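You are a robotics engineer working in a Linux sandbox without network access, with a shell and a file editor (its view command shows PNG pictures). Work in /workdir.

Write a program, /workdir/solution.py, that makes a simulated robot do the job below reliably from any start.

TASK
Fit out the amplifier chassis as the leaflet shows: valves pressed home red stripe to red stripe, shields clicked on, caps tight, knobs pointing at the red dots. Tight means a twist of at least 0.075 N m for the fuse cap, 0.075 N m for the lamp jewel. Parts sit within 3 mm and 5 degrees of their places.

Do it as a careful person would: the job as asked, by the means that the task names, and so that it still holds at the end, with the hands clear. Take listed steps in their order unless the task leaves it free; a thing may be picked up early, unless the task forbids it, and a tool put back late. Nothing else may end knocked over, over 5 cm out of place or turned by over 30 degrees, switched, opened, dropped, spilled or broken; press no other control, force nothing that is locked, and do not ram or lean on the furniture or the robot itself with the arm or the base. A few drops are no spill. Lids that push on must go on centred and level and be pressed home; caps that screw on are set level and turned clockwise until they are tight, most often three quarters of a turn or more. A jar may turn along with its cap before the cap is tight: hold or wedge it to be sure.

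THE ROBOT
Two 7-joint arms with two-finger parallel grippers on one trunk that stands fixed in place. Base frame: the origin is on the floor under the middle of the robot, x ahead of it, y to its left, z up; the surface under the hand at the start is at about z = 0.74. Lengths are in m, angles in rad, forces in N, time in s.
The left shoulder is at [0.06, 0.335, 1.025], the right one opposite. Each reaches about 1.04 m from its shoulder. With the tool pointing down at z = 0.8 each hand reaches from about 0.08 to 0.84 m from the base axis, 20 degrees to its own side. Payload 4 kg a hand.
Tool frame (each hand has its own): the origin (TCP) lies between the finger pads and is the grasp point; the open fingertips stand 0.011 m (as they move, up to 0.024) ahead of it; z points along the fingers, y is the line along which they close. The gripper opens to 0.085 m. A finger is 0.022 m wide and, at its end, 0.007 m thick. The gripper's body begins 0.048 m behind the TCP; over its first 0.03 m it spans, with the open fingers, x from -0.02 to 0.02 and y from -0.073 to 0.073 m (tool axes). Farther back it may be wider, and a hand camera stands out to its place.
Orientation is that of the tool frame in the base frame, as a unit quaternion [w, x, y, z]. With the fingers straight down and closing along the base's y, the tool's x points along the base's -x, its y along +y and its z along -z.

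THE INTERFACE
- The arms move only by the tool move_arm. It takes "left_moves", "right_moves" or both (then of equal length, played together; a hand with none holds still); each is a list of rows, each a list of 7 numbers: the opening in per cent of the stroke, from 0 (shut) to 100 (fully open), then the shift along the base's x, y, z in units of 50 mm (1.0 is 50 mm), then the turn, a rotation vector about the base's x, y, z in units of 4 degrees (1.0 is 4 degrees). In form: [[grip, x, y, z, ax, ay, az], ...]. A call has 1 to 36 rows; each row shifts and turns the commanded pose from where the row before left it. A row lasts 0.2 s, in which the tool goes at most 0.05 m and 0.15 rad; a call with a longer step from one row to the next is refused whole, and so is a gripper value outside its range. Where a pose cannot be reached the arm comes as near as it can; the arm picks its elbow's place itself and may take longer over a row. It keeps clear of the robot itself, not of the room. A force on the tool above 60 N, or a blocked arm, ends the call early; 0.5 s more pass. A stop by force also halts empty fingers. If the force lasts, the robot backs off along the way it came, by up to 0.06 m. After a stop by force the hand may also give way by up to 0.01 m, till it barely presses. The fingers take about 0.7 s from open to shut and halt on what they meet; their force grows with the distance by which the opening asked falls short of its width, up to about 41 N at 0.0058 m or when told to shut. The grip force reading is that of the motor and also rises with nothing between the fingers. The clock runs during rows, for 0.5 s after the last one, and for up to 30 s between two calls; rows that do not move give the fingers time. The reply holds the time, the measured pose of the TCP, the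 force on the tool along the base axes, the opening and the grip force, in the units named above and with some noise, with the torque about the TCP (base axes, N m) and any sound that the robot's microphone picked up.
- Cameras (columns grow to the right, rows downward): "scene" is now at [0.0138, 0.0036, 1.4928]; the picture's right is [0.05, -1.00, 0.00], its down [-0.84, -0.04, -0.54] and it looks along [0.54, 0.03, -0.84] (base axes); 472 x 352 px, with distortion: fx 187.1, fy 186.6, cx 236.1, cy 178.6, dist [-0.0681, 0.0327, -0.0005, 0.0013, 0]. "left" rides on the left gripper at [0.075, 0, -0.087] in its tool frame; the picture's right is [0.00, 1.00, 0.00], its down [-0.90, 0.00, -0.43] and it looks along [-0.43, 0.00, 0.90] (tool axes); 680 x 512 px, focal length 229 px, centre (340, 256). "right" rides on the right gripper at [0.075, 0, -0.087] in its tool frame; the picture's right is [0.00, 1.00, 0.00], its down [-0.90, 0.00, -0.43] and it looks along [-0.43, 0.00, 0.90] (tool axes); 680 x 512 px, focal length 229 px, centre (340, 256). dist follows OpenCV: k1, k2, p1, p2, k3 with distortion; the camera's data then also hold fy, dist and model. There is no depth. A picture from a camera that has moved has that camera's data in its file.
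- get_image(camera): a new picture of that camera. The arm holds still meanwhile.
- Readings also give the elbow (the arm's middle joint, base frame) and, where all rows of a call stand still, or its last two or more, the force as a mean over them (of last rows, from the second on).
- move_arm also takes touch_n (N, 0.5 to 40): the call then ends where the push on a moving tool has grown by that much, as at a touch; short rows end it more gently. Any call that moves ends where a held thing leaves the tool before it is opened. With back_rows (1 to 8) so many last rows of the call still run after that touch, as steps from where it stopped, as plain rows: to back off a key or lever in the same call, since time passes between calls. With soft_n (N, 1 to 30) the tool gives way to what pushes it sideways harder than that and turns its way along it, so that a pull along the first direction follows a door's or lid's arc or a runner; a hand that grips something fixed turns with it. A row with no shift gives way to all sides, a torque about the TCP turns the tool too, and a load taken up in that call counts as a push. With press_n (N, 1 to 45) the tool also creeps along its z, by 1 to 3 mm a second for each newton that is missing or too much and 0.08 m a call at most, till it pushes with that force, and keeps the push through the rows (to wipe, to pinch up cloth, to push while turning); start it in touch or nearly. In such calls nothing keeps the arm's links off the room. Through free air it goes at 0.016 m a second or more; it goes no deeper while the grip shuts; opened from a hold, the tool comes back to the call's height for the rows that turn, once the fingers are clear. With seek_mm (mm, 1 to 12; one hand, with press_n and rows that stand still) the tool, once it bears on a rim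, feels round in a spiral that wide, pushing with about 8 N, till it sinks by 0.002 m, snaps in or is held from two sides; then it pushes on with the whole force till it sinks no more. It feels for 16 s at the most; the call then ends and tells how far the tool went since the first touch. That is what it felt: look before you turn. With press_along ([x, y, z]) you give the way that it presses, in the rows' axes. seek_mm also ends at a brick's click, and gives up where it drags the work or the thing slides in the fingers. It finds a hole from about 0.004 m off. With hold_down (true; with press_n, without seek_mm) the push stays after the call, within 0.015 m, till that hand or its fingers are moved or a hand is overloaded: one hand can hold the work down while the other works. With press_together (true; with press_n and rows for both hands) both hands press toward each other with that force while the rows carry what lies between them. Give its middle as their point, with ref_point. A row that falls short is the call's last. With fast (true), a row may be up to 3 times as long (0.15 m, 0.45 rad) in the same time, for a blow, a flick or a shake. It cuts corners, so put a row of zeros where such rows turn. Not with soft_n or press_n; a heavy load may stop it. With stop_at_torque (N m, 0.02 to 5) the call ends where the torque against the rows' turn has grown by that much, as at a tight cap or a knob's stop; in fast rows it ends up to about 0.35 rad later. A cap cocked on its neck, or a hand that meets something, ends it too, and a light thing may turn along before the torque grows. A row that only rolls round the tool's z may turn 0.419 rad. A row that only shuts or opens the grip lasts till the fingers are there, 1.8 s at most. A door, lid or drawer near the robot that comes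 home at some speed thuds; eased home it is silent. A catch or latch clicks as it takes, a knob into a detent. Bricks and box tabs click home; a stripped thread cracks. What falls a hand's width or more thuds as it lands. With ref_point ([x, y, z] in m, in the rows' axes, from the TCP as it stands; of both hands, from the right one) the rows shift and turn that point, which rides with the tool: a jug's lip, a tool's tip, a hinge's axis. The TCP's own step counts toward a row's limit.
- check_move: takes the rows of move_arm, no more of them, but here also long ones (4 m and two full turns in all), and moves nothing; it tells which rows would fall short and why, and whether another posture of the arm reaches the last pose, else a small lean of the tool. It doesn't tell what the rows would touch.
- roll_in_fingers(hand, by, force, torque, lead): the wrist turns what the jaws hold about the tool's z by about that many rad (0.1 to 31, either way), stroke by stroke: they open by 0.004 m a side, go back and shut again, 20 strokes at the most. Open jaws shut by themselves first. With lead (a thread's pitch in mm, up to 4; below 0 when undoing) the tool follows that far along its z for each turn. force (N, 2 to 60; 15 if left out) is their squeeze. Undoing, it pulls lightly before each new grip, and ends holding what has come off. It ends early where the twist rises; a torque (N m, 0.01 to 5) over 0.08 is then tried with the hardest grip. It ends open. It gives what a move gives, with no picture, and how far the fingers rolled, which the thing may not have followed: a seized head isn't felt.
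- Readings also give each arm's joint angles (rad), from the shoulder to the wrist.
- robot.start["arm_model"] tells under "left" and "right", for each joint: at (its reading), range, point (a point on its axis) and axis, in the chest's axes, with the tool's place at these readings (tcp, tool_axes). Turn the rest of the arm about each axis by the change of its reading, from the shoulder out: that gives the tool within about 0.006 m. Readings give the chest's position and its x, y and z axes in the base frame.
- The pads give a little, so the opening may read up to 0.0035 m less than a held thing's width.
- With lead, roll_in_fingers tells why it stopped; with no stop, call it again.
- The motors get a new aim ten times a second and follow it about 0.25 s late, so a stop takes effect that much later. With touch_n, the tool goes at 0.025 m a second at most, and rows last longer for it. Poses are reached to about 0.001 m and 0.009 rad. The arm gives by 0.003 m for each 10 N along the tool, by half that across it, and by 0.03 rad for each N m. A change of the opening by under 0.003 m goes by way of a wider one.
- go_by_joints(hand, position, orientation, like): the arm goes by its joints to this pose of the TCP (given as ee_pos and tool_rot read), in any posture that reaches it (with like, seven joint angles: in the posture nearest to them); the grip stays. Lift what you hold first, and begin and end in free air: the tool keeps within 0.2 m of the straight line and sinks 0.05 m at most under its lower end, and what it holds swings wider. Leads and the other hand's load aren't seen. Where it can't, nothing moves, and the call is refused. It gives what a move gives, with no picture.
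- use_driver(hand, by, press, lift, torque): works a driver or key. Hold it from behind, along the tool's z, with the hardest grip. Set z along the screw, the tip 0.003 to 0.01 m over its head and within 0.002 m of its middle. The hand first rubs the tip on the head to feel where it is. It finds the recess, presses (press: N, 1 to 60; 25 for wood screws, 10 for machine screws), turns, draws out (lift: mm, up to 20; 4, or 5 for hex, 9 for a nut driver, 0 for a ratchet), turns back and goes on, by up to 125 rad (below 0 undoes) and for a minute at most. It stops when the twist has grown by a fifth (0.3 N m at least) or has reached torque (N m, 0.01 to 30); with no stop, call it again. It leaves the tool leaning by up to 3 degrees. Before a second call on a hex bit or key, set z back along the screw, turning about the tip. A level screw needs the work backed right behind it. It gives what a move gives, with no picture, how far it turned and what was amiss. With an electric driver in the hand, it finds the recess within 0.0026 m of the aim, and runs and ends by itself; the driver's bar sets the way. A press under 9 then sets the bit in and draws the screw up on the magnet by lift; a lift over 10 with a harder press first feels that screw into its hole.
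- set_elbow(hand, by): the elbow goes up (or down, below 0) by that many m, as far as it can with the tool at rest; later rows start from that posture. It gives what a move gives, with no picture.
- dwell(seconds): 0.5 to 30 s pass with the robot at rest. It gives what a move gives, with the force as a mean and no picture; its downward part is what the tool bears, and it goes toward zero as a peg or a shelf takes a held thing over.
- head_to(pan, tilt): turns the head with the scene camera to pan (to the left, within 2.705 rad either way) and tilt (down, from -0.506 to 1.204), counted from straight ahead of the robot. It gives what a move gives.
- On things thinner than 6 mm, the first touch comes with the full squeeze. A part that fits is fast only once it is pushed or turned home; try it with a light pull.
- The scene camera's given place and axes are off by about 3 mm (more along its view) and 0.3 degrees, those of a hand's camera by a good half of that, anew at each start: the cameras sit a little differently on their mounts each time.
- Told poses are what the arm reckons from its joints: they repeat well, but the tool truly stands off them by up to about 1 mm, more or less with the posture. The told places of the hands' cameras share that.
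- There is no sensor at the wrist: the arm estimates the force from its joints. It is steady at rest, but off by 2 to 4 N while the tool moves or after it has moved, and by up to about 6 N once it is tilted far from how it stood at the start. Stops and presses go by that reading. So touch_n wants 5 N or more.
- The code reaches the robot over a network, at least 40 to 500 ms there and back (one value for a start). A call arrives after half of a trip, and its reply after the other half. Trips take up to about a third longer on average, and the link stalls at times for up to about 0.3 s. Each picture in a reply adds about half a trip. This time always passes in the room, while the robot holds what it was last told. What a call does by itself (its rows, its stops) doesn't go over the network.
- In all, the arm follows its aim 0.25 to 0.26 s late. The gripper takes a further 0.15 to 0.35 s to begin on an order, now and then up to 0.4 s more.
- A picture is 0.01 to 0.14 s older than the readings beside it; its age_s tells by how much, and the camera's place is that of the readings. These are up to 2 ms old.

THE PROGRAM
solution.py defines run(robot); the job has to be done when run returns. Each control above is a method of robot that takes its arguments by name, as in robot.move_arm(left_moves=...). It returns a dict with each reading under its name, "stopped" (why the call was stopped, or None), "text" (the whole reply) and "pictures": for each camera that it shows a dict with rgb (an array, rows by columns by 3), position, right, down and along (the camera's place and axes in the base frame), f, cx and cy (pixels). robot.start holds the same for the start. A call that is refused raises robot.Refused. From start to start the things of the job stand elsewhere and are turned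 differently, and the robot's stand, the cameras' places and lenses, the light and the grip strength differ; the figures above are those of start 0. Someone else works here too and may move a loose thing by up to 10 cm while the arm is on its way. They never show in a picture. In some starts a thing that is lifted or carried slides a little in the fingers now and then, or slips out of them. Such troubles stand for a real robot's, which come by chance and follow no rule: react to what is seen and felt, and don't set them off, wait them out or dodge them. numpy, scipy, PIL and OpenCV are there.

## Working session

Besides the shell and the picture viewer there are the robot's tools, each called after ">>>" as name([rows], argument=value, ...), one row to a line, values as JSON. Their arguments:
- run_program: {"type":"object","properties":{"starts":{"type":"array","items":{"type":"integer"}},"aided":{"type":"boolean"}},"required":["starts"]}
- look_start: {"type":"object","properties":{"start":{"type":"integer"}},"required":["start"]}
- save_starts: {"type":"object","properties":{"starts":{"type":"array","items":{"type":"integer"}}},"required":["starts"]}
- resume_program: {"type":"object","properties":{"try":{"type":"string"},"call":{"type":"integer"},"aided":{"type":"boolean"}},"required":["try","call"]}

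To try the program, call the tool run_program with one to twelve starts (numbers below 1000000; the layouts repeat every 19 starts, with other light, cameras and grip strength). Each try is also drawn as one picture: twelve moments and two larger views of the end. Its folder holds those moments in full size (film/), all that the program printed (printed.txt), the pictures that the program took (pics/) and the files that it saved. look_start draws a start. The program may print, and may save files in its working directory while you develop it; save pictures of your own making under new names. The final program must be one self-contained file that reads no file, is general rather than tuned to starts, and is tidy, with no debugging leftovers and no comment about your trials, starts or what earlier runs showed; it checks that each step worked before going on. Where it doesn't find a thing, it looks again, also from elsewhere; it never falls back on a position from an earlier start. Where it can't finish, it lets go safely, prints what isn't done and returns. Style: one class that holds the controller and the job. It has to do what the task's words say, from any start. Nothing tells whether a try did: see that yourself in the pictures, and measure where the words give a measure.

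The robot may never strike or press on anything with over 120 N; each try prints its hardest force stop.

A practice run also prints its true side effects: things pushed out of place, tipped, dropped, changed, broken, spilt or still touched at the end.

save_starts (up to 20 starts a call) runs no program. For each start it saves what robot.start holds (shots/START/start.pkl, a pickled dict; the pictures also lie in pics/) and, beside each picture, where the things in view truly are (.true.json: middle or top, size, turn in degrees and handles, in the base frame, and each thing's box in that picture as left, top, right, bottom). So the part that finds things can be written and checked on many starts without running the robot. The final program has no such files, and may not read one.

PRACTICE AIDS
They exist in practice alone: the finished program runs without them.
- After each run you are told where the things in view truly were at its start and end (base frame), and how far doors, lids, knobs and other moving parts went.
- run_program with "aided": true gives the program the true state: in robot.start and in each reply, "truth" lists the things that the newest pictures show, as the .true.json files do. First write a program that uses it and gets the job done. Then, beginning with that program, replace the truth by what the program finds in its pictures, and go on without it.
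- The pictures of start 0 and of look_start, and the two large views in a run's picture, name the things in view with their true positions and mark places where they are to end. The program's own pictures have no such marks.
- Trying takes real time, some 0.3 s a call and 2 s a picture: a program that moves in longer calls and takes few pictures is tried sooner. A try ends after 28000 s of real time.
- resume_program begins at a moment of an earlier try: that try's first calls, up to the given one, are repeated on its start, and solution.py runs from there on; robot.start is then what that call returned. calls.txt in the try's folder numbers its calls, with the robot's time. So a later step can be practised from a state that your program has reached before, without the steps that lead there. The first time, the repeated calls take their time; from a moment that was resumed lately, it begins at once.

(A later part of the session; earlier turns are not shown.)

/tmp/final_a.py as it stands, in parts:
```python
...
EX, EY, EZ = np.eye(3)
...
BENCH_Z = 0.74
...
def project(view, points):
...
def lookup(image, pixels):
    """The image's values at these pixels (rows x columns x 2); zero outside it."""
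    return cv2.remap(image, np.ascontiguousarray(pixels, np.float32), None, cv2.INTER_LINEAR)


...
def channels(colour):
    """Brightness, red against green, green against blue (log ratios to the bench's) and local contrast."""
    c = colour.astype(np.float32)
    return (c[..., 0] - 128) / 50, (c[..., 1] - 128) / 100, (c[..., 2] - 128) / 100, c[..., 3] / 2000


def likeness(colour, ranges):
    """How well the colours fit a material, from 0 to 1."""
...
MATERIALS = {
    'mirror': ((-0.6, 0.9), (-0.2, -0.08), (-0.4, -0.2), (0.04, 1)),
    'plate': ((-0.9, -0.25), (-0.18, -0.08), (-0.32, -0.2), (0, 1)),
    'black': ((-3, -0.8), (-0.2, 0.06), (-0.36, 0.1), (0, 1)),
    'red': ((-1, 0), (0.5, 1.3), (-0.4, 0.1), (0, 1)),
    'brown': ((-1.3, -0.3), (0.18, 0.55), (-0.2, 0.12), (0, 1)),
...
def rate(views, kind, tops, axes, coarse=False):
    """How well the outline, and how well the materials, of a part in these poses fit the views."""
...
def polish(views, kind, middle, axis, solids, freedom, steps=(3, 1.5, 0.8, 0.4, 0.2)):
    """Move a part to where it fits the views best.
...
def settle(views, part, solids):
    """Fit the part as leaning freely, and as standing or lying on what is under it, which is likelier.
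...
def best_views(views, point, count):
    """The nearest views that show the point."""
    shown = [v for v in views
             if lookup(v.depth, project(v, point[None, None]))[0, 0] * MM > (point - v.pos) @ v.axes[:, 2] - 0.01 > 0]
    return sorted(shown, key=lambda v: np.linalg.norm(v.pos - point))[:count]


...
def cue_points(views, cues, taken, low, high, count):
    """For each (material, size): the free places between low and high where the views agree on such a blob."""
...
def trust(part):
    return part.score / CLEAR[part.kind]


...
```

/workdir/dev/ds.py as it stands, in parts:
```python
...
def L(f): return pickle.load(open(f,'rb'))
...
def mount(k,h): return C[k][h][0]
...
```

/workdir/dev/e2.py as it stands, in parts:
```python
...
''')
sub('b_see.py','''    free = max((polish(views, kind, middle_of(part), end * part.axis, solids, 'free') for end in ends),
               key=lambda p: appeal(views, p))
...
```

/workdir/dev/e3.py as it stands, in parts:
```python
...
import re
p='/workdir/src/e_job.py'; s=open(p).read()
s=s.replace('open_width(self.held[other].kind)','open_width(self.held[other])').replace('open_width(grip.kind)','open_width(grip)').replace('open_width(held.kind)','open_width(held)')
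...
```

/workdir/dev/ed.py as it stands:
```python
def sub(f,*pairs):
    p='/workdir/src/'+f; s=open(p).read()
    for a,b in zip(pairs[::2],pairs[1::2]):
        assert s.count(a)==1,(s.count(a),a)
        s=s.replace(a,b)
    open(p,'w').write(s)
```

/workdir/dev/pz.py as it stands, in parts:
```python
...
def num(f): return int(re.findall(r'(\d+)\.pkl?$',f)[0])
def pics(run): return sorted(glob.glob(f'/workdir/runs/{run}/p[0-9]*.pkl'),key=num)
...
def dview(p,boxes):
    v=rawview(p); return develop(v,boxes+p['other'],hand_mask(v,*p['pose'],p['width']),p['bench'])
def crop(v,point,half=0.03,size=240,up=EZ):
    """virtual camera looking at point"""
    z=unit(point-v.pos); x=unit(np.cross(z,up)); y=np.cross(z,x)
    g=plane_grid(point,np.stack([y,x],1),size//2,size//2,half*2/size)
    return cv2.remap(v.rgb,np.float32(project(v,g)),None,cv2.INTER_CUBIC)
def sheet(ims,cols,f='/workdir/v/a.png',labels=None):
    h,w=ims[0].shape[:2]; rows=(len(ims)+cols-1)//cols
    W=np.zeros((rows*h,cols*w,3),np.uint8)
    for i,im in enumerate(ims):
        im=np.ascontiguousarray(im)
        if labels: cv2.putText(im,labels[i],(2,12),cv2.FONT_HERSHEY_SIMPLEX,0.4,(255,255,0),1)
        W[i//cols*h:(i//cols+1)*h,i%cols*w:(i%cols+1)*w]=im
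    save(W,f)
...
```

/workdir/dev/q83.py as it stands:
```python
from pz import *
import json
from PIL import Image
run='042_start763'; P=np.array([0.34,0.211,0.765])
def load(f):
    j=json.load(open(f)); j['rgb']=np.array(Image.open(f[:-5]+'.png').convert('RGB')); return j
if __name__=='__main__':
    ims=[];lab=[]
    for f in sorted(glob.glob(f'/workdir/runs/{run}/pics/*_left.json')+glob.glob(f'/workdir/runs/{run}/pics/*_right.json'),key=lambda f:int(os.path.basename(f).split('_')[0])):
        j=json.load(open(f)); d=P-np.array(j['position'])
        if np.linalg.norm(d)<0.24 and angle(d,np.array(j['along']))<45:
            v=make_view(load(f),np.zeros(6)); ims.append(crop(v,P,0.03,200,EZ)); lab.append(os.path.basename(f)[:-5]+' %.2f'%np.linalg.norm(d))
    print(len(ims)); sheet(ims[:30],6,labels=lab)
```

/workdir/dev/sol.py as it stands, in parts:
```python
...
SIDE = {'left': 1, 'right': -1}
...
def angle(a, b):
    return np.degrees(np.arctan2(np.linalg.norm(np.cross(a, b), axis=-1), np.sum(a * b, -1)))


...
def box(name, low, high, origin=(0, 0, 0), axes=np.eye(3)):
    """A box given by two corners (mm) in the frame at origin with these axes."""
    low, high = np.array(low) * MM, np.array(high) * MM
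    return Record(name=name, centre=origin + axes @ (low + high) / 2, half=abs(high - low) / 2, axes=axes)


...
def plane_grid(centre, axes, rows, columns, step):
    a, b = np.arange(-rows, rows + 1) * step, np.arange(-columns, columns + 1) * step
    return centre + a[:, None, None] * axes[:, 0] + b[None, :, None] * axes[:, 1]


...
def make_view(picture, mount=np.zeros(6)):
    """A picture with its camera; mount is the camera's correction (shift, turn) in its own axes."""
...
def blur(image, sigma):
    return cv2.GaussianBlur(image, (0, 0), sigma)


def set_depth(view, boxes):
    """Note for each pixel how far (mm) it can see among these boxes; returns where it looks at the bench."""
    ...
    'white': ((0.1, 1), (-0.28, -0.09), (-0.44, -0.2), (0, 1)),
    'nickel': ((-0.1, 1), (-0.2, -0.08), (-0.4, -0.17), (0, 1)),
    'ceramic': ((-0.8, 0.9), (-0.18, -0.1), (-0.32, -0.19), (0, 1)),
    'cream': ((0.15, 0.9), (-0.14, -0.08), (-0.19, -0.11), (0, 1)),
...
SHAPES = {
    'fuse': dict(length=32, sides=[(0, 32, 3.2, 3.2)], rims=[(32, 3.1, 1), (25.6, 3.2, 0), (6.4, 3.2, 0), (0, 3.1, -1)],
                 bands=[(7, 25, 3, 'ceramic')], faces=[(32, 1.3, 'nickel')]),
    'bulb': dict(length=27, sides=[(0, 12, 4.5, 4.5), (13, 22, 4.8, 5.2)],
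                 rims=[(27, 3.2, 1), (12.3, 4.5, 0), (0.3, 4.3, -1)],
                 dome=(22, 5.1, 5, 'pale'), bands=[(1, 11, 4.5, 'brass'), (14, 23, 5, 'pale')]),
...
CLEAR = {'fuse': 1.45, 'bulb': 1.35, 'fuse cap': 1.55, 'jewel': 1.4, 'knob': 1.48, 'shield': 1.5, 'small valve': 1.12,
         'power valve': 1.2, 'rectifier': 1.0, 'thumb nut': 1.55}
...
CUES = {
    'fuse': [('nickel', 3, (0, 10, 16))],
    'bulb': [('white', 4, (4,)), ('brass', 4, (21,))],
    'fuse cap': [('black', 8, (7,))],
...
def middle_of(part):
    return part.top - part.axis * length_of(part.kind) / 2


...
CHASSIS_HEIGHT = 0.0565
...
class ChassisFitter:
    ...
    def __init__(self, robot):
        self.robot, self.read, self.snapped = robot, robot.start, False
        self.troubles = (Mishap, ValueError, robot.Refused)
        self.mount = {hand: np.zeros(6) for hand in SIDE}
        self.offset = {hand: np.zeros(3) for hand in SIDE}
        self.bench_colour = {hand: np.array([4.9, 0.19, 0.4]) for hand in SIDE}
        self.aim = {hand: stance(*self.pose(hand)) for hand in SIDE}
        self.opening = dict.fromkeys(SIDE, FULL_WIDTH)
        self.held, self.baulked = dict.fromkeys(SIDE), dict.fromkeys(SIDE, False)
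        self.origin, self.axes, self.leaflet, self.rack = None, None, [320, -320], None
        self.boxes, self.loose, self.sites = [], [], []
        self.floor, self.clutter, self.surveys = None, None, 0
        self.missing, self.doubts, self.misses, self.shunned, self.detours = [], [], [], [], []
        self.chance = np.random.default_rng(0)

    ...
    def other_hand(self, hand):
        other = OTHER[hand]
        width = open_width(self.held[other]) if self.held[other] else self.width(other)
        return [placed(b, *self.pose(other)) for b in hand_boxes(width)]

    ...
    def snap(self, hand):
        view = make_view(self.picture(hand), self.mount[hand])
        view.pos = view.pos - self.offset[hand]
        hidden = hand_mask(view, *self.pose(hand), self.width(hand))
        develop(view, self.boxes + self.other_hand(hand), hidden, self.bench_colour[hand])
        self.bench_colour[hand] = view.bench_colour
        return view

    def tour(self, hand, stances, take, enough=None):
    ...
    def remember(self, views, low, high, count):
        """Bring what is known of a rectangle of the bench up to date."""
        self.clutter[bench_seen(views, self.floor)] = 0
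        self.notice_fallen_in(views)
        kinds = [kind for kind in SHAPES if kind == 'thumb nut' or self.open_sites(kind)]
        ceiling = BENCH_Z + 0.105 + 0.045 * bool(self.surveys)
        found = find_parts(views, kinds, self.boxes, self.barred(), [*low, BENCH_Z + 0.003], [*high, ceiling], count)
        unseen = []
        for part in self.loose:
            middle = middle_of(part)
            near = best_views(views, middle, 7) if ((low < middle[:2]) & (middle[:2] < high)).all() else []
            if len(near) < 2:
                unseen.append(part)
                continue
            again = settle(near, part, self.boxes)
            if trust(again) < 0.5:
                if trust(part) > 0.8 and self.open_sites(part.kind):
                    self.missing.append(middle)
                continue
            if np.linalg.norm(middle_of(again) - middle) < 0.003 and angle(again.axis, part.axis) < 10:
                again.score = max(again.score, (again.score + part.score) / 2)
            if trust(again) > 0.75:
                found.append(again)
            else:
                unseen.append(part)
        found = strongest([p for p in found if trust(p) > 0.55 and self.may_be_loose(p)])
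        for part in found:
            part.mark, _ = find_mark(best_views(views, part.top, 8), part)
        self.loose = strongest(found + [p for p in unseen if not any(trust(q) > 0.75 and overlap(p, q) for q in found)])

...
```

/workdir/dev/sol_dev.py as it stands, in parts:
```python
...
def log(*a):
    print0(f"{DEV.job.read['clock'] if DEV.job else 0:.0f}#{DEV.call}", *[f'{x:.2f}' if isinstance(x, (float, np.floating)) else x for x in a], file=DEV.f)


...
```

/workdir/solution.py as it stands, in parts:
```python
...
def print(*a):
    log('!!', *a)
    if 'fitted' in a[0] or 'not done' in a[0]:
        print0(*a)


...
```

>>> resume_program(try="042_start763", call=0)

```text
refused: call: 1 to 854 in that try
```

>>> resume_program(try="042_start763", call=1)

```text
start 763: the program ran to its end; ended at 206 s after 128 calls; force stops 0; side effects: none; picture: runs/043_start763/film.png
truly, at the start (base frame, m): fuse middle [0.34, 0.211, 0.76], turned -90.0 degrees; pilot bulb middle [0.328, 0.259, 0.745], turned -160.0 degrees; fuse cap middle [0.31, -0.181, 0.749], turned 154.0 degrees; lamp jewel middle [0.33, -0.026, 0.751], turned -141.0 degrees; small valve middle [0.456, 0.158, 0.782], turned -125.0 degrees; small valve middle [0.371, 0.246, 0.769], turned 110.0 degrees; small valve middle [0.398, 0.159, 0.782], turned -70.0 degrees; valve shield middle [0.513, -0.284, 0.773], turned -101.0 degrees; valve shield middle [0.572, -0.357, 0.773], turned -77.0 degrees; valve shield middle [0.559, -0.278, 0.773], turned -176.0 degrees; power valve middle [0.631, 0.235, 0.781], turned -94.0 degrees; power valve middle [0.514, 0.158, 0.787], turned -145.0 degrees; rectifier valve middle [0.426, 0.278, 0.758], turned 110.0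 degrees; amplifier knob middle [0.418, -0.269, 0.748], turned -66.0 degrees; amplifier knob middle [0.467, -0.309, 0.748], turned 96.0 degrees; amplifier knob middle [0.368, -0.245, 0.748], turned -13.0 degrees
truly, at the end (base frame, m): pilot bulb middle [0.328, 0.259, 0.745], turned -160.0 degrees; fuse cap middle [0.31, -0.181, 0.749], turned 154.0 degrees; lamp jewel middle [0.33, -0.026, 0.751], turned -141.0 degrees; small valve middle [0.456, 0.158, 0.782], turned -125.0 degrees; small valve middle [0.371, 0.246, 0.769], turned 110.0 degrees; small valve middle [0.398, 0.159, 0.782], turned -70.0 degrees; valve shield middle [0.513, -0.284, 0.773], turned -101.0 degrees; valve shield middle [0.572, -0.357, 0.773], turned -77.0 degrees; valve shield middle [0.559, -0.278, 0.773], turned -176.0 degrees; power valve middle [0.631, 0.235, 0.781], turned -94.0 degrees; power valve middle [0.514, 0.158, 0.787], turned -145.0 degrees; rectifier valve middle [0.426, 0.278, 0.758], turned 110.0 degrees; amplifier knob middle [0.418, -0.269, 0.748], turned -66.0 degrees; amplifier knob middle [0.467, -0.309, 0.748], turned 96.0 degrees; amplifier knob middle [0.368, -0.245, 0.748], turned -13.0 degrees; amplifier knob middle [0.341, -0.314, 0.748], turned -113.0 degrees
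not done: bulb, fuse, jewel, fuse cap, small valve, shield, power valve, rectifier, knob
```

```bash
cd /workdir; cp /tmp/final_a.py solution.py; cut -c1-400 runs/043_start763/log.txt; cd dev; cat > q84.py <<'EOF'
from pz import *
run='043_start763'; P=np.array([0.34,0.211,0.776])
S=sorted(glob.glob(f'/workdir/runs/{run}/survey_*.pk'),key=num); d=L(S[0]); B=d['boxes']
V=[dview(L(f),B) for f in pics(run) if 24<num(f)<=num(S[0])]
print(len(V),[(b.name,np.round(b.centre,3),np.round(b.half,3)) for b in B if b.name=='rack'])
near=best_views(V,P,9)
for v in near:
    for dz in (0,-0.003,-0.01):
        px=project(v,(P+dz*EZ)[None,None]); c=lookup(v.colour,px); print(np.round(np.array(channels(c)).ravel(),2),'%.2f'%likeness(c,MATERIALS['nickel']).ravel()[0],end=' | ')
    print('%.2f'%np.linalg.norm(v.pos-P),np.round(v.bench_colour,2))
p=polish(near[:7],'fuse',P-0.016*EZ,EZ,B,'shift'); s=settle(near[:7],p,B); print(trust(p),trust(s),s.top,rate(near[:7],'fuse',s.top[None],s.axis[None]))
low=d['origin'][:2]+[-0.22,-0.01]; high=low+[0.51,0.41]
c=cue_points(V,{('nickel',3)},B,np.array([*low,BENCH_Z+0.003]),[*high,BENCH_Z+0.105],400)['nickel',3]
print(len(c),[(i,np.round((x-P)*1000)) for i,x in enumerate(c) if np.linalg.norm(x-P)<0.02])
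sheet([crop(v,P,0.03,200,EZ) for v in near],5)
EOF
python3 q84.py
```

```text
29#20 calibrated left 6 [-0.9  0.9  1.5  1.9 -2.4  0.2] [466.1 -49.2 796.9] -0.05
86#62 survey left 14 [np.int64(208), -320] [-38 234 -46]
86#62    small valve[ -9 208 -14]0/1.02 rectifier[-39 328 -38]90/0.98 power valve[ 49 208  -9]0/0.96 small valve[-66 209 -14]0/0.92 power valve[166 284 -15]0/0.90 jewel[-135   25  -45]0/0.88 small valve[-94 296 -27]0/0.82 bulb[-138  309  -52]90/0.80 bulb[-126  261  -35]0/0.77
138#83 calibrated right 6 [-1.3  1.7  1.3 -0.6  1.  -1.8] [465.7 -50.2 796. ] -0.03
192#125 survey right 14 [np.int64(208), np.int64(-212)] [-38 234 -46]
192#125    thumb nut[  39 -350  -51]0/1.17 thumb nut[ -17 -350  -51]0/1.16 thumb nut[  95 -350  -51]0/1.15 thumb nut[ -73 -350  -51]0/1.09 fuse cap[-155 -131  -47]0/1.05 knob[ -98 -195  -48]0/1.03 knob[   2 -259  -48]0/1.02 knob[ -48 -219  -48]0/0.99 knob[-124 -264  -48]0/0.98 shield[ 107 -307  -23]0/0.95 shield[  47 -234  -23]0/0.95 shield[  94 -228  -23]0/0.89 knob[-138 -391  -46]90/0.69 bulb[-1
206#127 !! not done: bulb, fuse, jewel, fuse cap, small valve, shield, power valve, rectifier, knob
206#127 END cpu 25.52 real 219.12 MB 271
13 [('rack', array([0.43, 0.18, 0.75]), array([0.11, 0.05, 0.01]))]
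[ 0.08 -0.13 -0.24  0.07] 1.00 | [ 0.04 -0.14 -0.26  0.07] 1.00 | [-0.16 -0.14 -0.28  0.05] 0.91 | 0.20 [4.82 0.4  0.53]
[ 0.1  -0.13 -0.26  0.07] 1.00 | [ 0.22 -0.18 -0.33  0.07] 1.00 | [-0.14 -0.16 -0.31  0.06] 0.96 | 0.23 [4.9  0.4  0.52]
[ 0.7  -0.35 -0.33  0.1 ] 0.00 | [ 0.5  -0.25 -0.3   0.09] 0.37 | [-0.4  -0.11 -0.21  0.03] 0.11 | 0.24 [4.8  0.39 0.49]
[ 0.64 -0.17 -0.28  0.1 ] 1.00 | [ 0.12 -0.15 -0.28  0.09] 1.00 | [-0.08 -0.15 -0.28  0.04] 1.00 | 0.27 [4.62 0.39 0.5 ]
[ 0.72 -0.31 -0.36  0.1 ] 0.01 | [ 0.42 -0.22 -0.32  0.1 ] 0.85 | [-0.34 -0.11 -0.18  0.03] 0.24 | 0.28 [4.74 0.39 0.49]
[ 0.7  -0.35 -0.41  0.11] 0.00 | [ 0.68 -0.33 -0.41  0.1 ] 0.00 | [-0.68 -0.12 -0.21  0.05] 0.00 | 0.28 [4.81 0.39 0.51]
[ 0.96 -0.36 -0.41  0.11] 0.00 | [ 0.94 -0.34 -0.41  0.11] 0.00 | [-0.42 -0.11 -0.2   0.08] 0.08 | 0.28 [4.54 0.4  0.51]
[ 0.42 -0.16 -0.27  0.09] 1.00 | [ 0.1  -0.14 -0.26  0.08] 1.00 | [-0.36 -0.13 -0.24  0.04] 0.18 | 0.31 [4.65 0.39 0.48]
[ 0.64 -0.18 -0.31  0.09] 1.00 | [ 0.04 -0.11 -0.22  0.08] 1.00 | [-0.6  -0.11 -0.2   0.03] 0.00 | 0.33 [4.7  0.39 0.49]
0.688458722213219 0.8086030729885759 [0.34 0.21 0.78] (array([0.67], dtype=float32), array([0.61], dtype=float32))
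400 [(65, array([-1., -0.,  3.]))]
```

```bash
cd /workdir/dev; cat > q85.py <<'EOF'
from pz import *
import sol
VAR={'n0':MATERIALS['nickel'],'n1':((-0.1,1.3),(-0.4,-0.08),(-0.45,-0.17),(0,1)),'n2':((-0.1,1.3),(-0.4,-0.08),(-0.45,-0.17),(0.04,1)),'n3':((0,1.3),(-0.4,-0.08),(-0.45,-0.1),(0.05,1))}
MATERIALS.update(VAR)
def one(run):
    try:
        S=sorted(glob.glob(f'/workdir/runs/{run}/survey_*.pk'),key=num); d=L(S[0]); B=d['boxes']
        if run=='043_start763': P=np.array([0.34,0.211,0.776])
        else: P=next(g['plan'].part.top for g in map(L,sorted(glob.glob(f'/workdir/runs/{run}/grasp_*.pk'),key=num)) if g['plan'].part.kind=='fuse')
        F=[f for f in pics(run) if num(f)<=num(S[0])][-14:]
        V=[dview(L(f),B) for f in F]
    except Exception as e: return None
    low=d['origin'][:2]+[-0.22,-0.01]; high=low+[0.51,0.41]
    rear=[box('rear',(x,r,-100),(400,l,400),d['origin'],d['axes']) for x,l,r in((60,150,-150),(135,208,-212))]
    C=cue_points(V,{(m,3) for m in VAR}|{('white',4)},B+rear,np.array([*low,BENCH_Z+0.003]),[*high,BENCH_Z+0.105],400)
    ranks=[next((i for i,x in enumerate(C[k]) if np.linalg.norm((x-P)[:2])<0.004 and -0.018<(x-P)[2]<0.005),400) for k in [(m,3) for m in VAR]+[('white',4)]]
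    near=best_views(V,P,7); tr=[]
    for m in VAR:
        MATERIALS['nickel']=VAR[m]
        tr.append(trust(settle(near,polish(near,'fuse',P-0.016*EZ,EZ,B,'shift'),B)))
    MATERIALS['nickel']=VAR['n0']
    return run,ranks,np.round(tr,2),np.round(V[5].bench_colour,2)
if __name__=='__main__':
    from multiprocessing import Pool
    runs=[os.path.basename(r) for r in sorted(glob.glob('/workdir/runs/02[389]_*')+glob.glob('/workdir/runs/03[03689]_*')+glob.glob('/workdir/runs/04[13]_*'))]
    R=[r for r in Pool(2).map(one,runs,1) if r]
    a=np.array([r[1] for r in R]); t=np.array([r[2] for r in R]); print(len(R))
    print('rank pct',*np.percentile(a,[50,75,90,95,100],axis=0),sep='\n'); print('trust pct',*np.round(np.percentile(t,[0,5,25,50],axis=0),2),sep='\n')
    for r in R:
        if max(r[1][:4])>20 or min(r[2])<0.8: print(*r)
EOF
export OMP_NUM_THREADS=1 OPENBLAS_NUM_THREADS=1; time timeout 570 python3 q85.py
```

```text
71
rank pct
[7. 6. 1. 0. 3.]
[11.5 10.   3.   0.   5. ]
[15. 13.  4.  1.  7.]
[16.  14.5  4.   1.   8. ]
[125.  19.   5.   2.   9.]
trust pct
[0.77 0.77 0.77 0.77]
[0.86 0.88 0.88 0.88]
[0.94 0.94 0.94 0.94]
[0.98 0.98 0.98 0.98]
036_start618 [2, 2, 0, 0, 4] [0.77 0.77 0.77 0.77] [4.75 0.21 0.41]
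043_start763 [125, 13, 3, 0, 8] [0.81 0.94 0.94 0.93] [4.65 0.39 0.48]
real	1m18.527s
user	2m31.016s
sys	0m2.715s
```

```bash
cd /workdir/dev; cat > q86.py <<'EOF'
from pz import *
import sol
def one(run):
    try:
        S=sorted(glob.glob(f'/workdir/runs/{run}/survey_*.pk'),key=num)[:2]; out=[]
        G=[g['plan'].part for g in map(L,sorted(glob.glob(f'/workdir/runs/{run}/grasp_*.pk'),key=num))]
        d=L(S[1]); B=d['boxes']
        for k,s in enumerate(S):
            V=[dview(L(f),B) for f in [f for f in pics(run) if num(f)<=num(s)][-14:]]
            bc=np.median([v.bench_colour for v in V],0)
            for p in d['loose']:
                if (p.top[1]>d['origin'][1])==(k==0) and any(g.kind==p.kind and np.linalg.norm(g.top-p.top)<0.005 for g in G):
                    near=best_views(V,p.top,7)
                    if len(near)<2: continue
                    sat=np.mean([lookup(v.rgb,project(v,p.top[None,None])).max()>=250 for v in near])
                    out.append((p.kind,run,*bc,sat,trust(p),rate(near,p.kind,p.top[None],p.axis[None])[1][0]))
        return out
    except Exception as e: return []
if __name__=='__main__':
    from multiprocessing import Pool
    runs=[os.path.basename(r) for r in sorted(glob.glob('/workdir/runs/02[389]_*')+glob.glob('/workdir/runs/03[03689]_*')+glob.glob('/workdir/runs/04[13]_*'))]
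    R=sum(Pool(2).map(one,runs,1),[]); pickle.dump(R,open('/tmp/q86.pk','wb'))
    a=np.array([r[2:] for r in R]); print('bench',np.round(np.percentile(a[:,:3],[0,5,50,95,100],axis=0),2).T)
    for kind in SHAPES:
        b=np.array([r[2:] for r in R if r[0]==kind])
        if len(b):
            print(kind,len(b),*[f'| sat {lo}-{hi} n {m.sum()} tr {np.round(np.percentile(b[m,4],[0,50]),2)} mat {np.round(np.percentile(b[m,5],[0,50]),2)}' for lo,hi in((0,.2),(.2,.5),(.5,1.1)) for m in [(b[:,3]>=lo)&(b[:,3]<hi)] if m.any()])
    for r in sorted([r for r in R if r[0]=='knob'],key=lambda r:r[-1])[:8]: print(r[:2],np.round(r[2:],2))
    for r in sorted([r for r in R if r[0]=='knob'],key=lambda r:-r[2]-r[3])[:24:4]: print(r[:2],np.round(r[2:],2))
EOF
export OMP_NUM_THREADS=1 OPENBLAS_NUM_THREADS=1; time timeout 570 python3 q86.py
```

```text
bench [[3.99 4.62 4.78 4.92 4.99]
 [0.1  0.15 0.19 0.24 0.29]
 [0.32 0.35 0.39 0.43 0.46]]
fuse 69 | sat 0-0.2 n 33 tr [0.67 0.9 ] mat [0.89 0.94] | sat 0.2-0.5 n 29 tr [0.73 0.9 ] mat [0.88 0.94] | sat 0.5-1.1 n 7 tr [0.83 0.89] mat [0.88 0.95]
bulb 65 | sat 0-0.2 n 58 tr [0.74 0.96] mat [0.68 0.87] | sat 0.2-0.5 n 4 tr [0.87 1.02] mat [0.8  0.88] | sat 0.5-1.1 n 3 tr [0.96 0.99] mat [0.83 0.85]
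fuse cap 67 | sat 0-0.2 n 67 tr [0.88 1.03] mat [0.44 0.63]
jewel 67 | sat 0-0.2 n 67 tr [0.85 1.  ] mat [0.69 0.85]
knob 261 | sat 0-0.2 n 261 tr [0.8  0.99] mat [0.56 0.74]
shield 210 | sat 0-0.2 n 210 tr [0.8  0.96] mat [0.66 0.79]
small valve 201 | sat 0-0.2 n 201 tr [0.76 1.  ] mat [0.63 0.8 ]
power valve 140 | sat 0-0.2 n 140 tr [0.87 1.03] mat [0.61 0.74]
rectifier 70 | sat 0-0.2 n 70 tr [0.94 1.1 ] mat [0.5  0.63]
('knob', '038_start639') [4.97 0.2  0.4  0.   0.95 0.56]
('knob', '041_start697') [4.96 0.2  0.4  0.   0.99 0.58]
('knob', '030_start220') [4.86 0.19 0.39 0.   0.95 0.58]
('knob', '041_start697') [4.96 0.2  0.4  0.   0.97 0.59]
('knob', '041_start687') [4.93 0.21 0.39 0.   0.92 0.59]
('knob', '033_start507') [3.99 0.19 0.43 0.   0.98 0.6 ]
('knob', '030_start220') [4.86 0.19 0.39 0.   0.97 0.6 ]
('knob', '038_start631') [4.82 0.19 0.38 0.   0.97 0.61]
('knob', '038_start639') [4.97 0.2  0.4  0.   0.98 0.61]
('knob', '039_start670') [4.94 0.21 0.39 0.   1.01 0.78]
('knob', '041_start697') [4.96 0.2  0.4  0.   0.99 0.58]
('knob', '041_start687') [4.93 0.21 0.39 0.   0.98 0.73]
('knob', '038_start627') [4.93 0.21 0.38 0.   1.01 0.8 ]
('knob', '033_start236') [4.94 0.18 0.4  0.   1.   0.82]
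real	1m20.594s
user	2m26.459s
sys	0m7.693s
```

```bash
cd /workdir; ls shots | wc -l; ls -d runs/* | sed 's/.*start//' | sort -un | wc -l; sed -n '/^def make_view/,/^def develop/p' dev/sol.py; sed -n '/^def find_rack/,/^# ---.*reach/p' dev/sol.py; sed -n '/def find_chassis/,/def lay_out/p' dev/sol.py
```

```text
79
145
def make_view(picture, mount=np.zeros(6)):
    """A picture with its camera; mount is the camera's correction (shift, turn) in its own axes."""
    axes = Rotation.from_matrix(np.stack([picture[k] for k in ('right', 'down', 'along')], 1)).as_matrix()
    return Record(rgb=picture['rgb'], pos=picture['position'] + axes @ mount[:3],
                  axes=axes @ Rotation.from_rotvec(mount[3:]).as_matrix(), dist=picture.get('dist'),
                  f=np.array([picture['f'], picture.get('fy', picture['f'])]),
                  c=np.array([picture['cx'], picture['cy']]) - 0.5)


def project(view, points):
    p = (points - view.pos) @ view.axes
    q = p[..., :2] / np.maximum(p[..., 2:], 1e-3)
    if view.dist is not None:
        k1, k2, p1, p2, k3 = view.dist
        x, y = q[..., 0], q[..., 1]
        r = x * x + y * y
        g = 1 + r * (k1 + r * (k2 + r * k3))
        q = np.stack([x * g + 2 * p1 * x * y + p2 * (r + 2 * x * x), y * g + p1 * (r + 2 * y * y) + 2 * p2 * x * y], -1)
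    return q * view.f + view.c


def lookup(image, pixels):
    """The image's values at these pixels (rows x columns x 2); zero outside it."""
    return cv2.remap(image, np.ascontiguousarray(pixels, np.float32), None, cv2.INTER_LINEAR)


def blur(image, sigma):
    return cv2.GaussianBlur(image, (0, 0), sigma)


def set_depth(view, boxes):
    """Note for each pixel how far (mm) it can see among these boxes; returns where it looks at the bench."""
    rows, columns = view.rgb.shape[:2]
    u, v = np.meshgrid(np.arange(0.5, columns, 2), np.arange(0.5, rows, 2))
    rays = np.stack([(u - view.c[0]) / view.f[0], (v - view.c[1]) / view.f[1], np.ones_like(u)], -1) @ view.axes.T
    rays = rays.astype(np.float32)
    floor = np.minimum((BENCH_Z - view.pos[2]) / np.minimum(rays[..., 2], -1e-6), 2).astype(np.float32)
    depth = floor.copy()
    for b in boxes:
        ahead = (corners(b) - view.pos) @ view.axes[:, 2]
        if ahead.max() < 0:
            continue
        window = np.s_[:, :]
        if ahead.min() > 0.01:
            outline = np.maximum(project(view, corners(b)) / 2, 0).astype(int)
            (u0, v0), (u1, v1) = outline.min(0), outline.max(0) + 2
            window = np.s_[v0:v1, u0:u1]
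        start, near, far = (view.pos - b.centre) @ b.axes, 0, 9
        for k in range(3):
            step = 1 / (rays[window] @ b.axes[:, k].astype(np.float32) + 1e-9)
            middle, half = -float(start[k]) * step, float(b.half[k]) * abs(step)
            near, far = np.maximum(near, middle - half), np.minimum(far, middle + half)
        depth[window] = np.where(near < far, np.minimum(depth[window], near), depth[window])
    view.depth = (cv2.resize(depth, (columns, rows)) * 1000 * ~view.hidden).astype(np.uint16)
    return (cv2.resize(np.uint8((depth == floor) & (floor < 0.6)), (columns, rows)) > 0) & ~view.hidden


def hand_mask(view, tcp, axes, width):
    mask = np.zeros(view.rgb.shape[:2], np.uint8)
    for b in hand_boxes(width):
        if b.name in ('palm', 'finger', 'link'):
            outline = np.clip(project(view, tcp + corners(b) @ axes.T), -5000, 5000).astype(np.int32)
            cv2.fillConvexPoly(mask, cv2.convexHull(outline), 1)
    return cv2.dilate(mask, np.ones((5, 5), np.uint8)) > 0


def develop(view, boxes, hidden, bench_colour):
def find_rack(views, origin):
    """The rack as a box, by its dark grey top with the bench around it; None where the views show none."""
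    step, (length, width, height) = 0.002, RACK_SIZE
    low = np.array([origin[0] - 0.32, origin[1] - 0.5, BENCH_Z + height * MM])
    share, amount = shares(views, ['rack', 'bench'], low, low + [0.66, 1.0, 0], step)
    picture = share[0, ..., 0] - np.maximum(share[0, ..., 1], ramp(amount[0], 2.5, 1))
    cells, best = plane_grid(np.zeros(3), np.eye(3), 70, 70, step / MM), (0.8, None, None)
    for yaw in np.arange(-90, 90, 1.5):
        q = abs(cells @ turn(EZ, yaw))
        outside = np.maximum(q[..., 0] - length / 2, q[..., 1] - width / 2)
        inside, border = ramp(outside, 1, -1) * (outside > -14), ramp(outside, -1, 1) * (outside < 10)
        fit = cv2.matchTemplate(picture, np.float32(inside / inside.sum() - border / border.sum()), cv2.TM_CCORR)
        if fit.max() > best[0]:
            best = fit.max(), np.unravel_index(fit.argmax(), fit.shape), yaw
    if best[1] is None:
        return None
    centre = low + np.array([best[1][0] + 70, best[1][1] + 70, 0]) * step
    return box('rack', (-length / 2, -width / 2, -height), (length / 2, width / 2, 0), centre, turn(EZ, best[2]))


def bench_seen(views, points):
    """Whether at least two views show bare bench at each of these points."""
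    votes = 0
    for v in views:
        pixels, depth = project(v, points), (points - v.pos) @ v.axes[:, 2]
        votes += ((likeness(lookup(v.colour, pixels), MATERIALS['bench']) > 0.6)
                  & (lookup(v.depth, pixels) > 0) & (depth > 0.04) & (depth < 0.45))
    return votes >= 2


def find_leaflet_edge(views, origin, axes, side):
    """How far (mm) the leaflet behind the chassis reaches to this side, by where the bare bench begins."""
    floor = origin - EZ * CHASSIS_HEIGHT + axes @ [0.2, side * 0.22, 0]
    bare = bench_seen(views, plane_grid(floor, axes * [1, side, 1], 25, 65, 0.002)).mean(0)
    edges = np.arange(15, 116)
    return side * (220 + 2 * (edges[np.argmax([bare[k:k + 15].mean() - 2 * bare[k - 15:k].mean() for k in edges])] - 65))


LANDMARKS = [(kind, np.array(p) * MM) for kind, places in (('noval', NOVAL), ('octal', OCTAL), ('dot', DOTS)) for p in places]


def spot_chassis(view):
    """The score, origin and yaw of the row of white sockets that fits a wide view best."""
    step, centre = 0.002, np.array([0.58, 0, BENCH_Z + CHASSIS_HEIGHT + 0.012])
    picture = lookup(view.rgb, project(view, plane_grid(centre, np.eye(3), 200, 280, step))).mean(2, dtype=np.float32)
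    cells, best = plane_grid(np.zeros(3), np.eye(3), 40, 90, step), (0, None, None)
    for yaw in np.arange(-30, 30.1, 1.5):
        x, y, _ = np.moveaxis(cells @ turn(EZ, yaw) / MM, -1, 0)
        discs = sum(ramp(np.hypot(x, y - p[1]), r + 1, r - 1) for row, r in ((NOVAL, 12.3), (OCTAL, 16)) for p in row)
        score, cell = best_match(picture, discs, (abs(x + 5) < 30) & (abs(y) < 150))
        if score > best[0]:
            best = score, centre + np.array([*cell * step, -0.012]), yaw
    return best


def best_match(picture, pattern, mask):
    """How well the pattern fits the picture at best, and how many cells off the picture's middle that is."""
    fit = cv2.matchTemplate(np.float32(picture), np.float32(pattern), cv2.TM_CCOEFF_NORMED, mask=np.float32(mask))
    fit[~(abs(fit) <= 1)] = 0
    i, j = np.unravel_index(fit.argmax(), fit.shape)
    if not (0 < i < fit.shape[0] - 1 and 0 < j < fit.shape[1] - 1):
        return 0, np.zeros(2)
    before, after = np.array([fit[i - 1, j], fit[i, j - 1]]), np.array([fit[i + 1, j], fit[i, j + 1]])
    return fit[i, j], (i, j) + (before - after) / 2 / (before + after - 2 * fit[i, j] - 1e-9) - (np.array(fit.shape) - 1) / 2


def find_landmark(view, kind, point, axes, search):
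    """The score and place of an empty socket or a red dot near the point."""
    step, size = 0.25, 20 if kind == 'dot' else 60
    cells = size + int(search / MM / step)
    picture = lookup(view.rgb, project(view, plane_grid(point, axes, cells, cells, step * MM))).astype(np.float32)
    x, y, _ = np.moveaxis(plane_grid(np.zeros(3), np.eye(3), size, size, step), -1, 0)

    def disc(cx, cy, radius):
        return ramp(np.hypot(x - cx, y - cy), radius + step / 2, radius - step / 2)

    def bar(x0, x1, half):
        return ramp(np.maximum(abs(y) - half, np.maximum(x0 - x, x - x1)), step / 2, -step / 2)

    if kind == 'dot':
        picture, pattern, radius = (picture[..., 0] - picture[..., 1]) / (picture.mean(2) + 10), disc(0, 0, 1.8), 4.5
    else:
        if kind == 'noval':
            holes = [disc(5.95 * np.cos(a), 5.95 * np.sin(a), 0.9) for a in np.radians(np.arange(-144, 145, 36))]
            holes, radius = holes + [bar(-10.8, -4.7, 0.9)], 10.5
        else:
            holes = [disc(8.73 * np.cos(a), 8.73 * np.sin(a), 1.5) for a in np.radians(np.arange(22.5, 360, 45))]
            holes, radius = holes + [disc(0, 0, 4), bar(-5.8, -3.8, 1.2), bar(-16, -10.6, 0.9)], 14
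        picture, pattern = picture[..., 1], -np.minimum(sum(holes), 1)
    pixel = np.linalg.norm(point - view.pos) / view.f[0] / MM
    score, cell = best_match(picture, blur(np.float32(pattern), 0.7 * pixel / step), np.hypot(x, y) < radius)
    return score, point + axes[:, :2] @ cell * step * MM


def sight_landmarks(view, origin, axes, search):
    """The landmarks that the view shows well, as (place on the chassis, place seen)."""
    sightings = []
    for kind, place in LANDMARKS:
        point = origin + axes @ place
        if np.linalg.norm(project(view, point) - view.c * [1, 0.7]) < view.f[0]:
            score, seen = find_landmark(view, kind, point, axes, search)
            if score > 0.75:
                sightings.append((place, seen))
    return sightings


def calibrate(pictures, origin, yaw):
    """The camera's mount and the chassis' origin and yaw that agree with all pictures; None if they show too little."""
    axes = turn(EZ, yaw)
    first = sight_landmarks(make_view(pictures[0]), origin, axes, 0.014)
    if len(first) < 3:
        return None
    origin = origin + np.median([seen - origin - axes @ place for place, seen in first], axis=0)
    sightings = [(p, np.array(sight_landmarks(make_view(p), origin, axes, 0.007))) for p in pictures]
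    sightings = [(p, s[:, 0], project(make_view(p), s[:, 1])) for p, s in sightings if len(s) >= 3]
    if len(sightings) < 4:
        return None

    def errors(x):
        rot = turn(EZ, yaw + np.degrees(x[9]))
        misses = [project(make_view(p, x[:6]), origin + x[6:9] + places @ rot.T) - pixels for p, places, pixels in sightings]
        return np.concatenate([m.ravel() for m in misses] + [x[:3] * 100, x[3:6] * 67])

    x = least_squares(errors, np.zeros(10), loss='soft_l1', f_scale=0.3, x_scale=1e-3).x
    return x[:6], origin + x[6:9], yaw + np.degrees(x[9])



# ---------------------------------------------------------------- reach and clearance
    def find_chassis(self):
        picture = self.robot.start['pictures']['scene']
        for pan, tilt in ((0, 0.9), (0.3, 1.05), (-0.3, 0.8), (None, None)):
            score, self.origin, yaw = spot_chassis(make_view(picture))
            if score > 0.75:
                self.axes = turn(EZ, yaw)
                return self.furnish()
            if pan is not None:
                for hand in SIDE:
                    self.slide(hand, np.append([0.33, SIDE[hand] * 0.46], self.aim[hand][2:]), 0.04)
                self.robot.head_to(pan=pan, tilt=tilt)
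                picture = self.picture('scene')
        raise Mishap('the chassis was not found')

    def calibrate_hand(self, hand):
        """Find the camera's mount, and where this arm takes the chassis to be. The first hand fixes the frame."""
        self.make_room(hand)
        side, yaw = SIDE[hand], bearing(self.axes[:, 0])
        for x, z in ((-0.02, 0.09), (-0.04, 0.1), (-0.01, 0.12)):
            stances = [np.array([*(self.origin + self.axes @ [x, side * y, z]), side * lean, 0, side * spin])
                       for y, lean, spin in ((0, 0, 0), (-0.07, 0, 0), (0, 25, 0), (0, -25, 0), (0, 0, 180), (0.07, 0, 90))]
            pictures = self.tour(hand, stances, self.picture)
            result = calibrate(pictures, self.origin, yaw) if pictures else None
            if result:
                break
        else:
            raise Mishap('the sockets were not found')
        self.mount[hand], origin, yaw = result
        if not self.sites:
            self.lay_out(np.append(origin[:2], BENCH_Z + CHASSIS_HEIGHT), turn(EZ, yaw))
        self.offset[hand] = origin - self.origin
        self.aim[hand] = stance(*self.pose(hand))

    def lay_out(self, origin, axes):
```

>>> save_starts(starts=[2000,2001,2002,2003,2004,2005,2006,2007,2008,2009,2010,2011,2012,2013,2014,2015,2016,2017,2018,2019])

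```text
shots/2000: start.pkl, pics/000_scene.true.json, pics/000_right.true.json, pics/000_left.true.json
shots/2001: start.pkl, pics/000_scene.true.json, pics/000_right.true.json, pics/000_left.true.json
shots/2002: start.pkl, pics/000_scene.true.json, pics/000_right.true.json, pics/000_left.true.json
shots/2003: start.pkl, pics/000_scene.true.json, pics/000_right.true.json, pics/000_left.true.json
shots/2004: start.pkl, pics/000_scene.true.json, pics/000_right.true.json, pics/000_left.true.json
shots/2005: start.pkl, pics/000_scene.true.json, pics/000_right.true.json, pics/000_left.true.json
shots/2006: start.pkl, pics/000_scene.true.json, pics/000_right.true.json, pics/000_left.true.json
shots/2007: start.pkl, pics/000_scene.true.json, pics/000_right.true.json, pics/000_left.true.json
shots/2008: start.pkl, pics/000_scene.true.json, pics/000_right.true.json, pics/000_left.true.json
shots/2009: start.pkl, pics/000_scene.true.json, pics/000_right.true.json, pics/000_left.true.json
shots/2010: start.pkl, pics/000_scene.true.json, pics/000_right.true.json, pics/000_left.true.json
shots/2011: start.pkl, pics/000_scene.true.json, pics/000_right.true.json, pics/000_left.true.json
shots/2012: start.pkl, pics/000_scene.true.json, pics/000_right.true.json, pics/000_left.true.json
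shots/2013: start.pkl, pics/000_scene.true.json, pics/000_right.true.json, pics/000_left.true.json
shots/2014: start.pkl, pics/000_scene.true.json, pics/000_right.true.json, pics/000_left.true.json
shots/2015: start.pkl, pics/000_scene.true.json, pics/000_right.true.json, pics/000_left.true.json
shots/2016: start.pkl, pics/000_scene.true.json, pics/000_right.true.json, pics/000_left.true.json
shots/2017: start.pkl, pics/000_scene.true.json, pics/000_right.true.json, pics/000_left.true.json
shots/2018: start.pkl, pics/000_scene.true.json, pics/000_right.true.json, pics/000_left.true.json
shots/2019: start.pkl, pics/000_scene.true.json, pics/000_right.true.json, pics/000_left.true.json
```

```bash
cd /workdir/dev; cat > q87.py <<'EOF'
"""bench colour over all known starts, from the start pictures"""
from pz import *
from q83 import load
def logc(rgb): return np.log(blur(rgb.astype(np.float32),0.6)+8)@np.array([[1/3,1,0],[1/3,-1,1],[1/3,0,-1]],np.float32)
F={}
for f in glob.glob('/workdir/shots/*/pics/000_left.json')+glob.glob('/workdir/runs/0[0-3]*/pics/000_left.json')+glob.glob('/workdir/runs/04[12]*/pics/000_left.json'):
    F[int(re.findall(r'(\d+)/pics',f)[0])]=f
R=[]
for k,f in sorted(F.items()):
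    for cam in ('left','right'):
        try: j=load(f.replace('left',cam))
        except Exception: continue
        v=make_view(j); g=plane_grid(np.array([0.48,v.pos[1],BENCH_Z]),np.eye(3),20,60,0.006)
        px=project(v,g); ok=(px[...,1]>0)&(px[...,1]<330)&(px[...,0]>0)&(px[...,0]<680)
        c=lookup(logc(v.rgb),px)[ok]; warm=c[:,1]+c[:,2]
        if len(c)<200: continue
        m=np.median(c[warm>np.percentile(warm,60)],0); R.append((k,cam,*m,(lookup(v.rgb,px)[ok].max(-1)>=250).mean()))
a=np.array([r[2:] for r in R]); print(len(R)); print(np.round(np.percentile(a,[0,1,5,25,50,75,95,99,100],axis=0),2))
for c in range(3):
    o=np.argsort(a[:,c]); print([(R[i][0],R[i][1][0],*np.round(a[i,:3],2).tolist()) for i in [*o[:5],*o[-5:]]])
EOF
python3 q87.py
```

```text
414
[[3.95 0.07 0.32 0.  ]
 [4.42 0.12 0.34 0.  ]
 [4.5  0.16 0.37 0.  ]
 [4.63 0.18 0.39 0.  ]
 [4.69 0.21 0.41 0.  ]
 [4.77 0.22 0.43 0.  ]
 [4.86 0.32 0.66 0.  ]
 [4.93 0.4  0.87 0.  ]
 [4.98 0.44 0.93 0.08]]
[(507, 'r', 3.95, 0.21, 0.45), (20, 'l', 4.06, 0.21, 0.44), (211, 'l', 4.35, 0.21, 0.39), (208, 'r', 4.42, 0.35, 0.79), (227, 'r', 4.42, 0.35, 0.87), (209, 'r', 4.93, 0.22, 0.43), (641, 'l', 4.93, 0.19, 0.41), (233, 'r', 4.94, 0.1, 0.32), (214, 'r', 4.95, 0.2, 0.42), (697, 'r', 4.98, 0.21, 0.42)]
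[(26, 'l', 4.65, 0.07, 0.33), (206, 'r', 4.72, 0.09, 0.34), (233, 'r', 4.94, 0.1, 0.32), (24, 'r', 4.84, 0.11, 0.37), (221, 'r', 4.75, 0.12, 0.36), (208, 'l', 4.52, 0.4, 0.87), (763, 'l', 4.69, 0.4, 0.51), (37, 'r', 4.53, 0.4, 0.93), (683, 'r', 4.61, 0.42, 0.84), (132, 'l', 4.78, 0.44, 0.82)]
[(233, 'r', 4.94, 0.1, 0.32), (2016, 'l', 4.58, 0.16, 0.33), (26, 'l', 4.65, 0.07, 0.33), (40, 'l', 4.63, 0.15, 0.34), (206, 'l', 4.62, 0.13, 0.34), (683, 'l', 4.61, 0.36, 0.87), (18, 'l', 4.45, 0.38, 0.87), (227, 'r', 4.42, 0.35, 0.87), (151, 'r', 4.43, 0.39, 0.9), (37, 'r', 4.53, 0.4, 0.93)]
```

```bash
cd /workdir/dev; grep -n "bench_colour" ../src/*.py tail.py t7.py | cut -c1-160; cat > /tmp/e4.py <<'EOF'
from ed import sub
sub('b_see.py',
'''def develop(view, boxes, hidden, bench_colour):
    """Add the maps that the part finder reads; colours are taken relative to the bench's."""
    view.hidden = hidden
    bench = set_depth(view, boxes)
    light = np.log(blur(view.rgb.astype(np.float32), 0.6) + 8)
    colour = light @ np.array([[1 / 3, 1, 0], [1 / 3, -1, 1], [1 / 3, 0, -1]], np.float32)
    wood = colour[bench & (colour[..., 2] > 0.25) & (colour[..., 1] > 0.08)][::7]
    view.bench_colour = np.median(wood, 0) if len(wood) > 500 else bench_colour
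    colour -= view.bench_colour
''',
'''def log_colour(rgb):
    """Brightness, red against green and green against blue, as logarithms."""
    light = np.log(blur(rgb.astype(np.float32), 0.6) + 8)
    return light @ np.array([[1 / 3, 1, 0], [1 / 3, -1, 1], [1 / 3, 0, -1]], np.float32)


def develop(view, boxes, hidden, bench_colour):
    """Add the maps that the part finder reads; colours are taken relative to the bench's."""
    view.hidden = hidden
    bench = set_depth(view, boxes)
    colour = log_colour(view.rgb)
    wood = colour[bench & (abs(colour - bench_colour)[..., 1:] < (0.12, 0.16)).all(-1)][::7]
    colour -= np.median(wood, 0) if len(wood) > 500 else bench_colour
''',
'''    'nickel': ((-0.1, 1), (-0.2, -0.08), (-0.4, -0.17), (0, 1)),
''',
'''    'nickel': ((-0.1, 1.3), (-0.4, -0.08), (-0.45, -0.17), (0, 1)),
    'glint': ((0, 1.3), (-0.4, -0.08), (-0.45, -0.1), (0.05, 1)),
''',
"""    'fuse': [('nickel', 3, (0, 10, 16))],
""",
"""    'fuse': [('nickel', 3, (0, 10, 16)), ('glint', 3, (0, 16))],
""")
sub('c_room.py',
'''def bench_seen(views, points):''',
'''def find_bench_colour(pictures, origin, axes):
    """The colour of the strip of bench in front of the chassis, where it shows in the pictures' upper halves."""
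    strip, samples = plane_grid(origin + axes @ [-0.16, 0, -CHASSIS_HEIGHT], axes, 8, 40, 0.004), []
    for view in map(make_view, pictures):
        pixels, middle = project(view, strip), view.c * [1, 0.5]
        samples.append(lookup(log_colour(view.rgb), pixels)[(abs(pixels - middle) < middle).all(-1)])
    return np.median(np.concatenate(samples), 0)


def bench_seen(views, points):''')
sub('e_job.py',
'''        self.bench_colour = {hand: np.array([4.9, 0.19, 0.4]) for hand in SIDE}
''',
'''        self.bench_colour = dict.fromkeys(SIDE)
''',
'''        develop(view, self.boxes + self.other_hand(hand), hidden, self.bench_colour[hand])
        self.bench_colour[hand] = view.bench_colour
        return view
''',
'''        return develop(view, self.boxes + self.other_hand(hand), hidden, self.bench_colour[hand])
''',
'''        self.mount[hand], origin, yaw = result
''',
'''        self.mount[hand], origin, yaw = result
        self.bench_colour[hand] = find_bench_colour(pictures, self.origin, self.axes)
''',
'''                continue
            if np.linalg.norm(middle_of(again) - middle) < 0.003 and angle(again.axis, part.axis) < 10:
                again.score = max(again.score, (again.score + part.score) / 2)
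            if trust(again) > 0.75:
                found.append(again)
''',
'''                continue
            if np.linalg.norm(middle_of(again) - middle) < 0.003 and angle(again.axis, part.axis) < 10:
                again.score = max(again.score, (again.score + part.score) / 2)
            if trust(again) > 0.75 and part.kind in kinds:
                found.append(again)
''',
'''        unseen = []
        for part in self.loose:
            middle = middle_of(part)
''',
'''        unseen = []
        for part in self.loose:
            if part.kind not in kinds:
                # All parts of its kind are fitted, so this is some other thing and must not hide a better sighting.
                part.score = min(part.score, 0.55 * CLEAR[part.kind])
            middle = middle_of(part)
''')
EOF
PYTHONPATH=. python3 /tmp/e4.py; cd ..; sh dev/build.sh dev; cp /tmp/final_a.py solution.py; sed -n '/^def strongest/,/^def [a-z_]*(.*mark/p' dev/sol.py | head -24; grep -n "trust(" dev/sol.py | cut -c1-170
```

```text
../src/b_see.py:70:def develop(view, boxes, hidden, bench_colour):
../src/b_see.py:77:    view.bench_colour = np.median(wood, 0) if len(wood) > 500 else bench_colour
../src/b_see.py:78:    colour -= view.bench_colour
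../src/e_job.py:40:        self.bench_colour = {hand: np.array([4.9, 0.19, 0.4]) for hand in SIDE}
../src/e_job.py:225:        develop(view, self.boxes + self.other_hand(hand), hidden, self.bench_colour[hand])
../src/e_job.py:226:        self.bench_colour[hand] = view.bench_colour
tail.py:74:                                     other=j.other_hand(h), bench=j.bench_colour[h], held=j.held[h]), open(f'p{DEV.call}.pkl', 'wb'))
def strongest(parts):
    """The parts that no more trusted one overlaps."""
    kept = []
    for part in sorted(parts, key=lambda p: -trust(p)):
        if not any(overlap(part, other) for other in kept):
            kept.append(part)
    return kept


def trust(part):
    return part.score / CLEAR[part.kind]


def overlap(a, b):
    (p, r), (q, s) = balls(a.kind, a.top, a.axis), balls(b.kind, b.top, b.axis)
    return np.linalg.norm(p[:, None] - q, axis=-1).min() < max(0.75 * (r + s), max(r, s))


def read_mark(view, part, line, radial, offsets):
    """How strongly a line's points show, and how well they can be seen, if it lay in these directions (columns)."""
    s, r, slope = np.array(line, float).T[:, :, None, None]
    points = part.top + (s * MM - length_of(part.kind)) * part.axis + r * MM * radial + offsets
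    normals = np.cos(np.radians(slope)) * radial + np.sin(np.radians(slope)) * part.axis
    pixels, depth = project(view, points), (points - view.pos) @ view.axes[:, 2]
627:    for part in sorted(parts, key=lambda p: -trust(p)):
633:def trust(part):
1440:        parts = [p for p in self.loose if not self.is_astray(p) or trust(p) > 0.7 and self.open_sites(p.kind)]
1458:            if trust(part) > 0.75 and height > 35:
1593:            if trust(again) < 0.5:
1594:                if trust(part) > 0.8 and self.open_sites(part.kind):
1599:            if trust(again) > 0.75 and part.kind in kinds:
1603:        found = strongest([p for p in found if trust(p) > 0.55 and self.may_be_loose(p)])
1606:        self.loose = strongest(found + [p for p in unseen if not any(trust(q) > 0.75 and overlap(p, q) for q in found)])
1615:                if trust(part) > 0.58:
1715:        if trust(fresh) < enough - 0.1 or (trust(fresh) + trust(part)) / 2 < enough:
1867:                if p is not part and p.kind in GRIP and trust(p) > 0.75}
1886:        if trust(glimpse) < 0.45 and solids and not self.doubts_about(part):
1917:        parts = [p for p in self.loose if p.kind == kind and self.doubts_about(p) < (3 if trust(p) > 0.75 else 1)]
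1918:        parts = sorted(parts, key=lambda p: 0.1 * self.doubts_about(p) - trust(p))[:len(self.open_sites(kind))]
1925:        sure = [p for p in parts if trust(p) > 0.8] or parts[:1]
2026:        if trust(part) > 0.65 and angle(part.axis, thought.axis) < 45:
2038:        plan = self.plan_grip([taker], [part], self.other_hand(taker)) if trust(part) > 0.55 else None
2129:        if trust(other) > trust(part) + (0.2 if site.fast else 0.05) and other.top[2] > site.top[2] - 0.003:
2140:        if trust(part) < 0.45:
```

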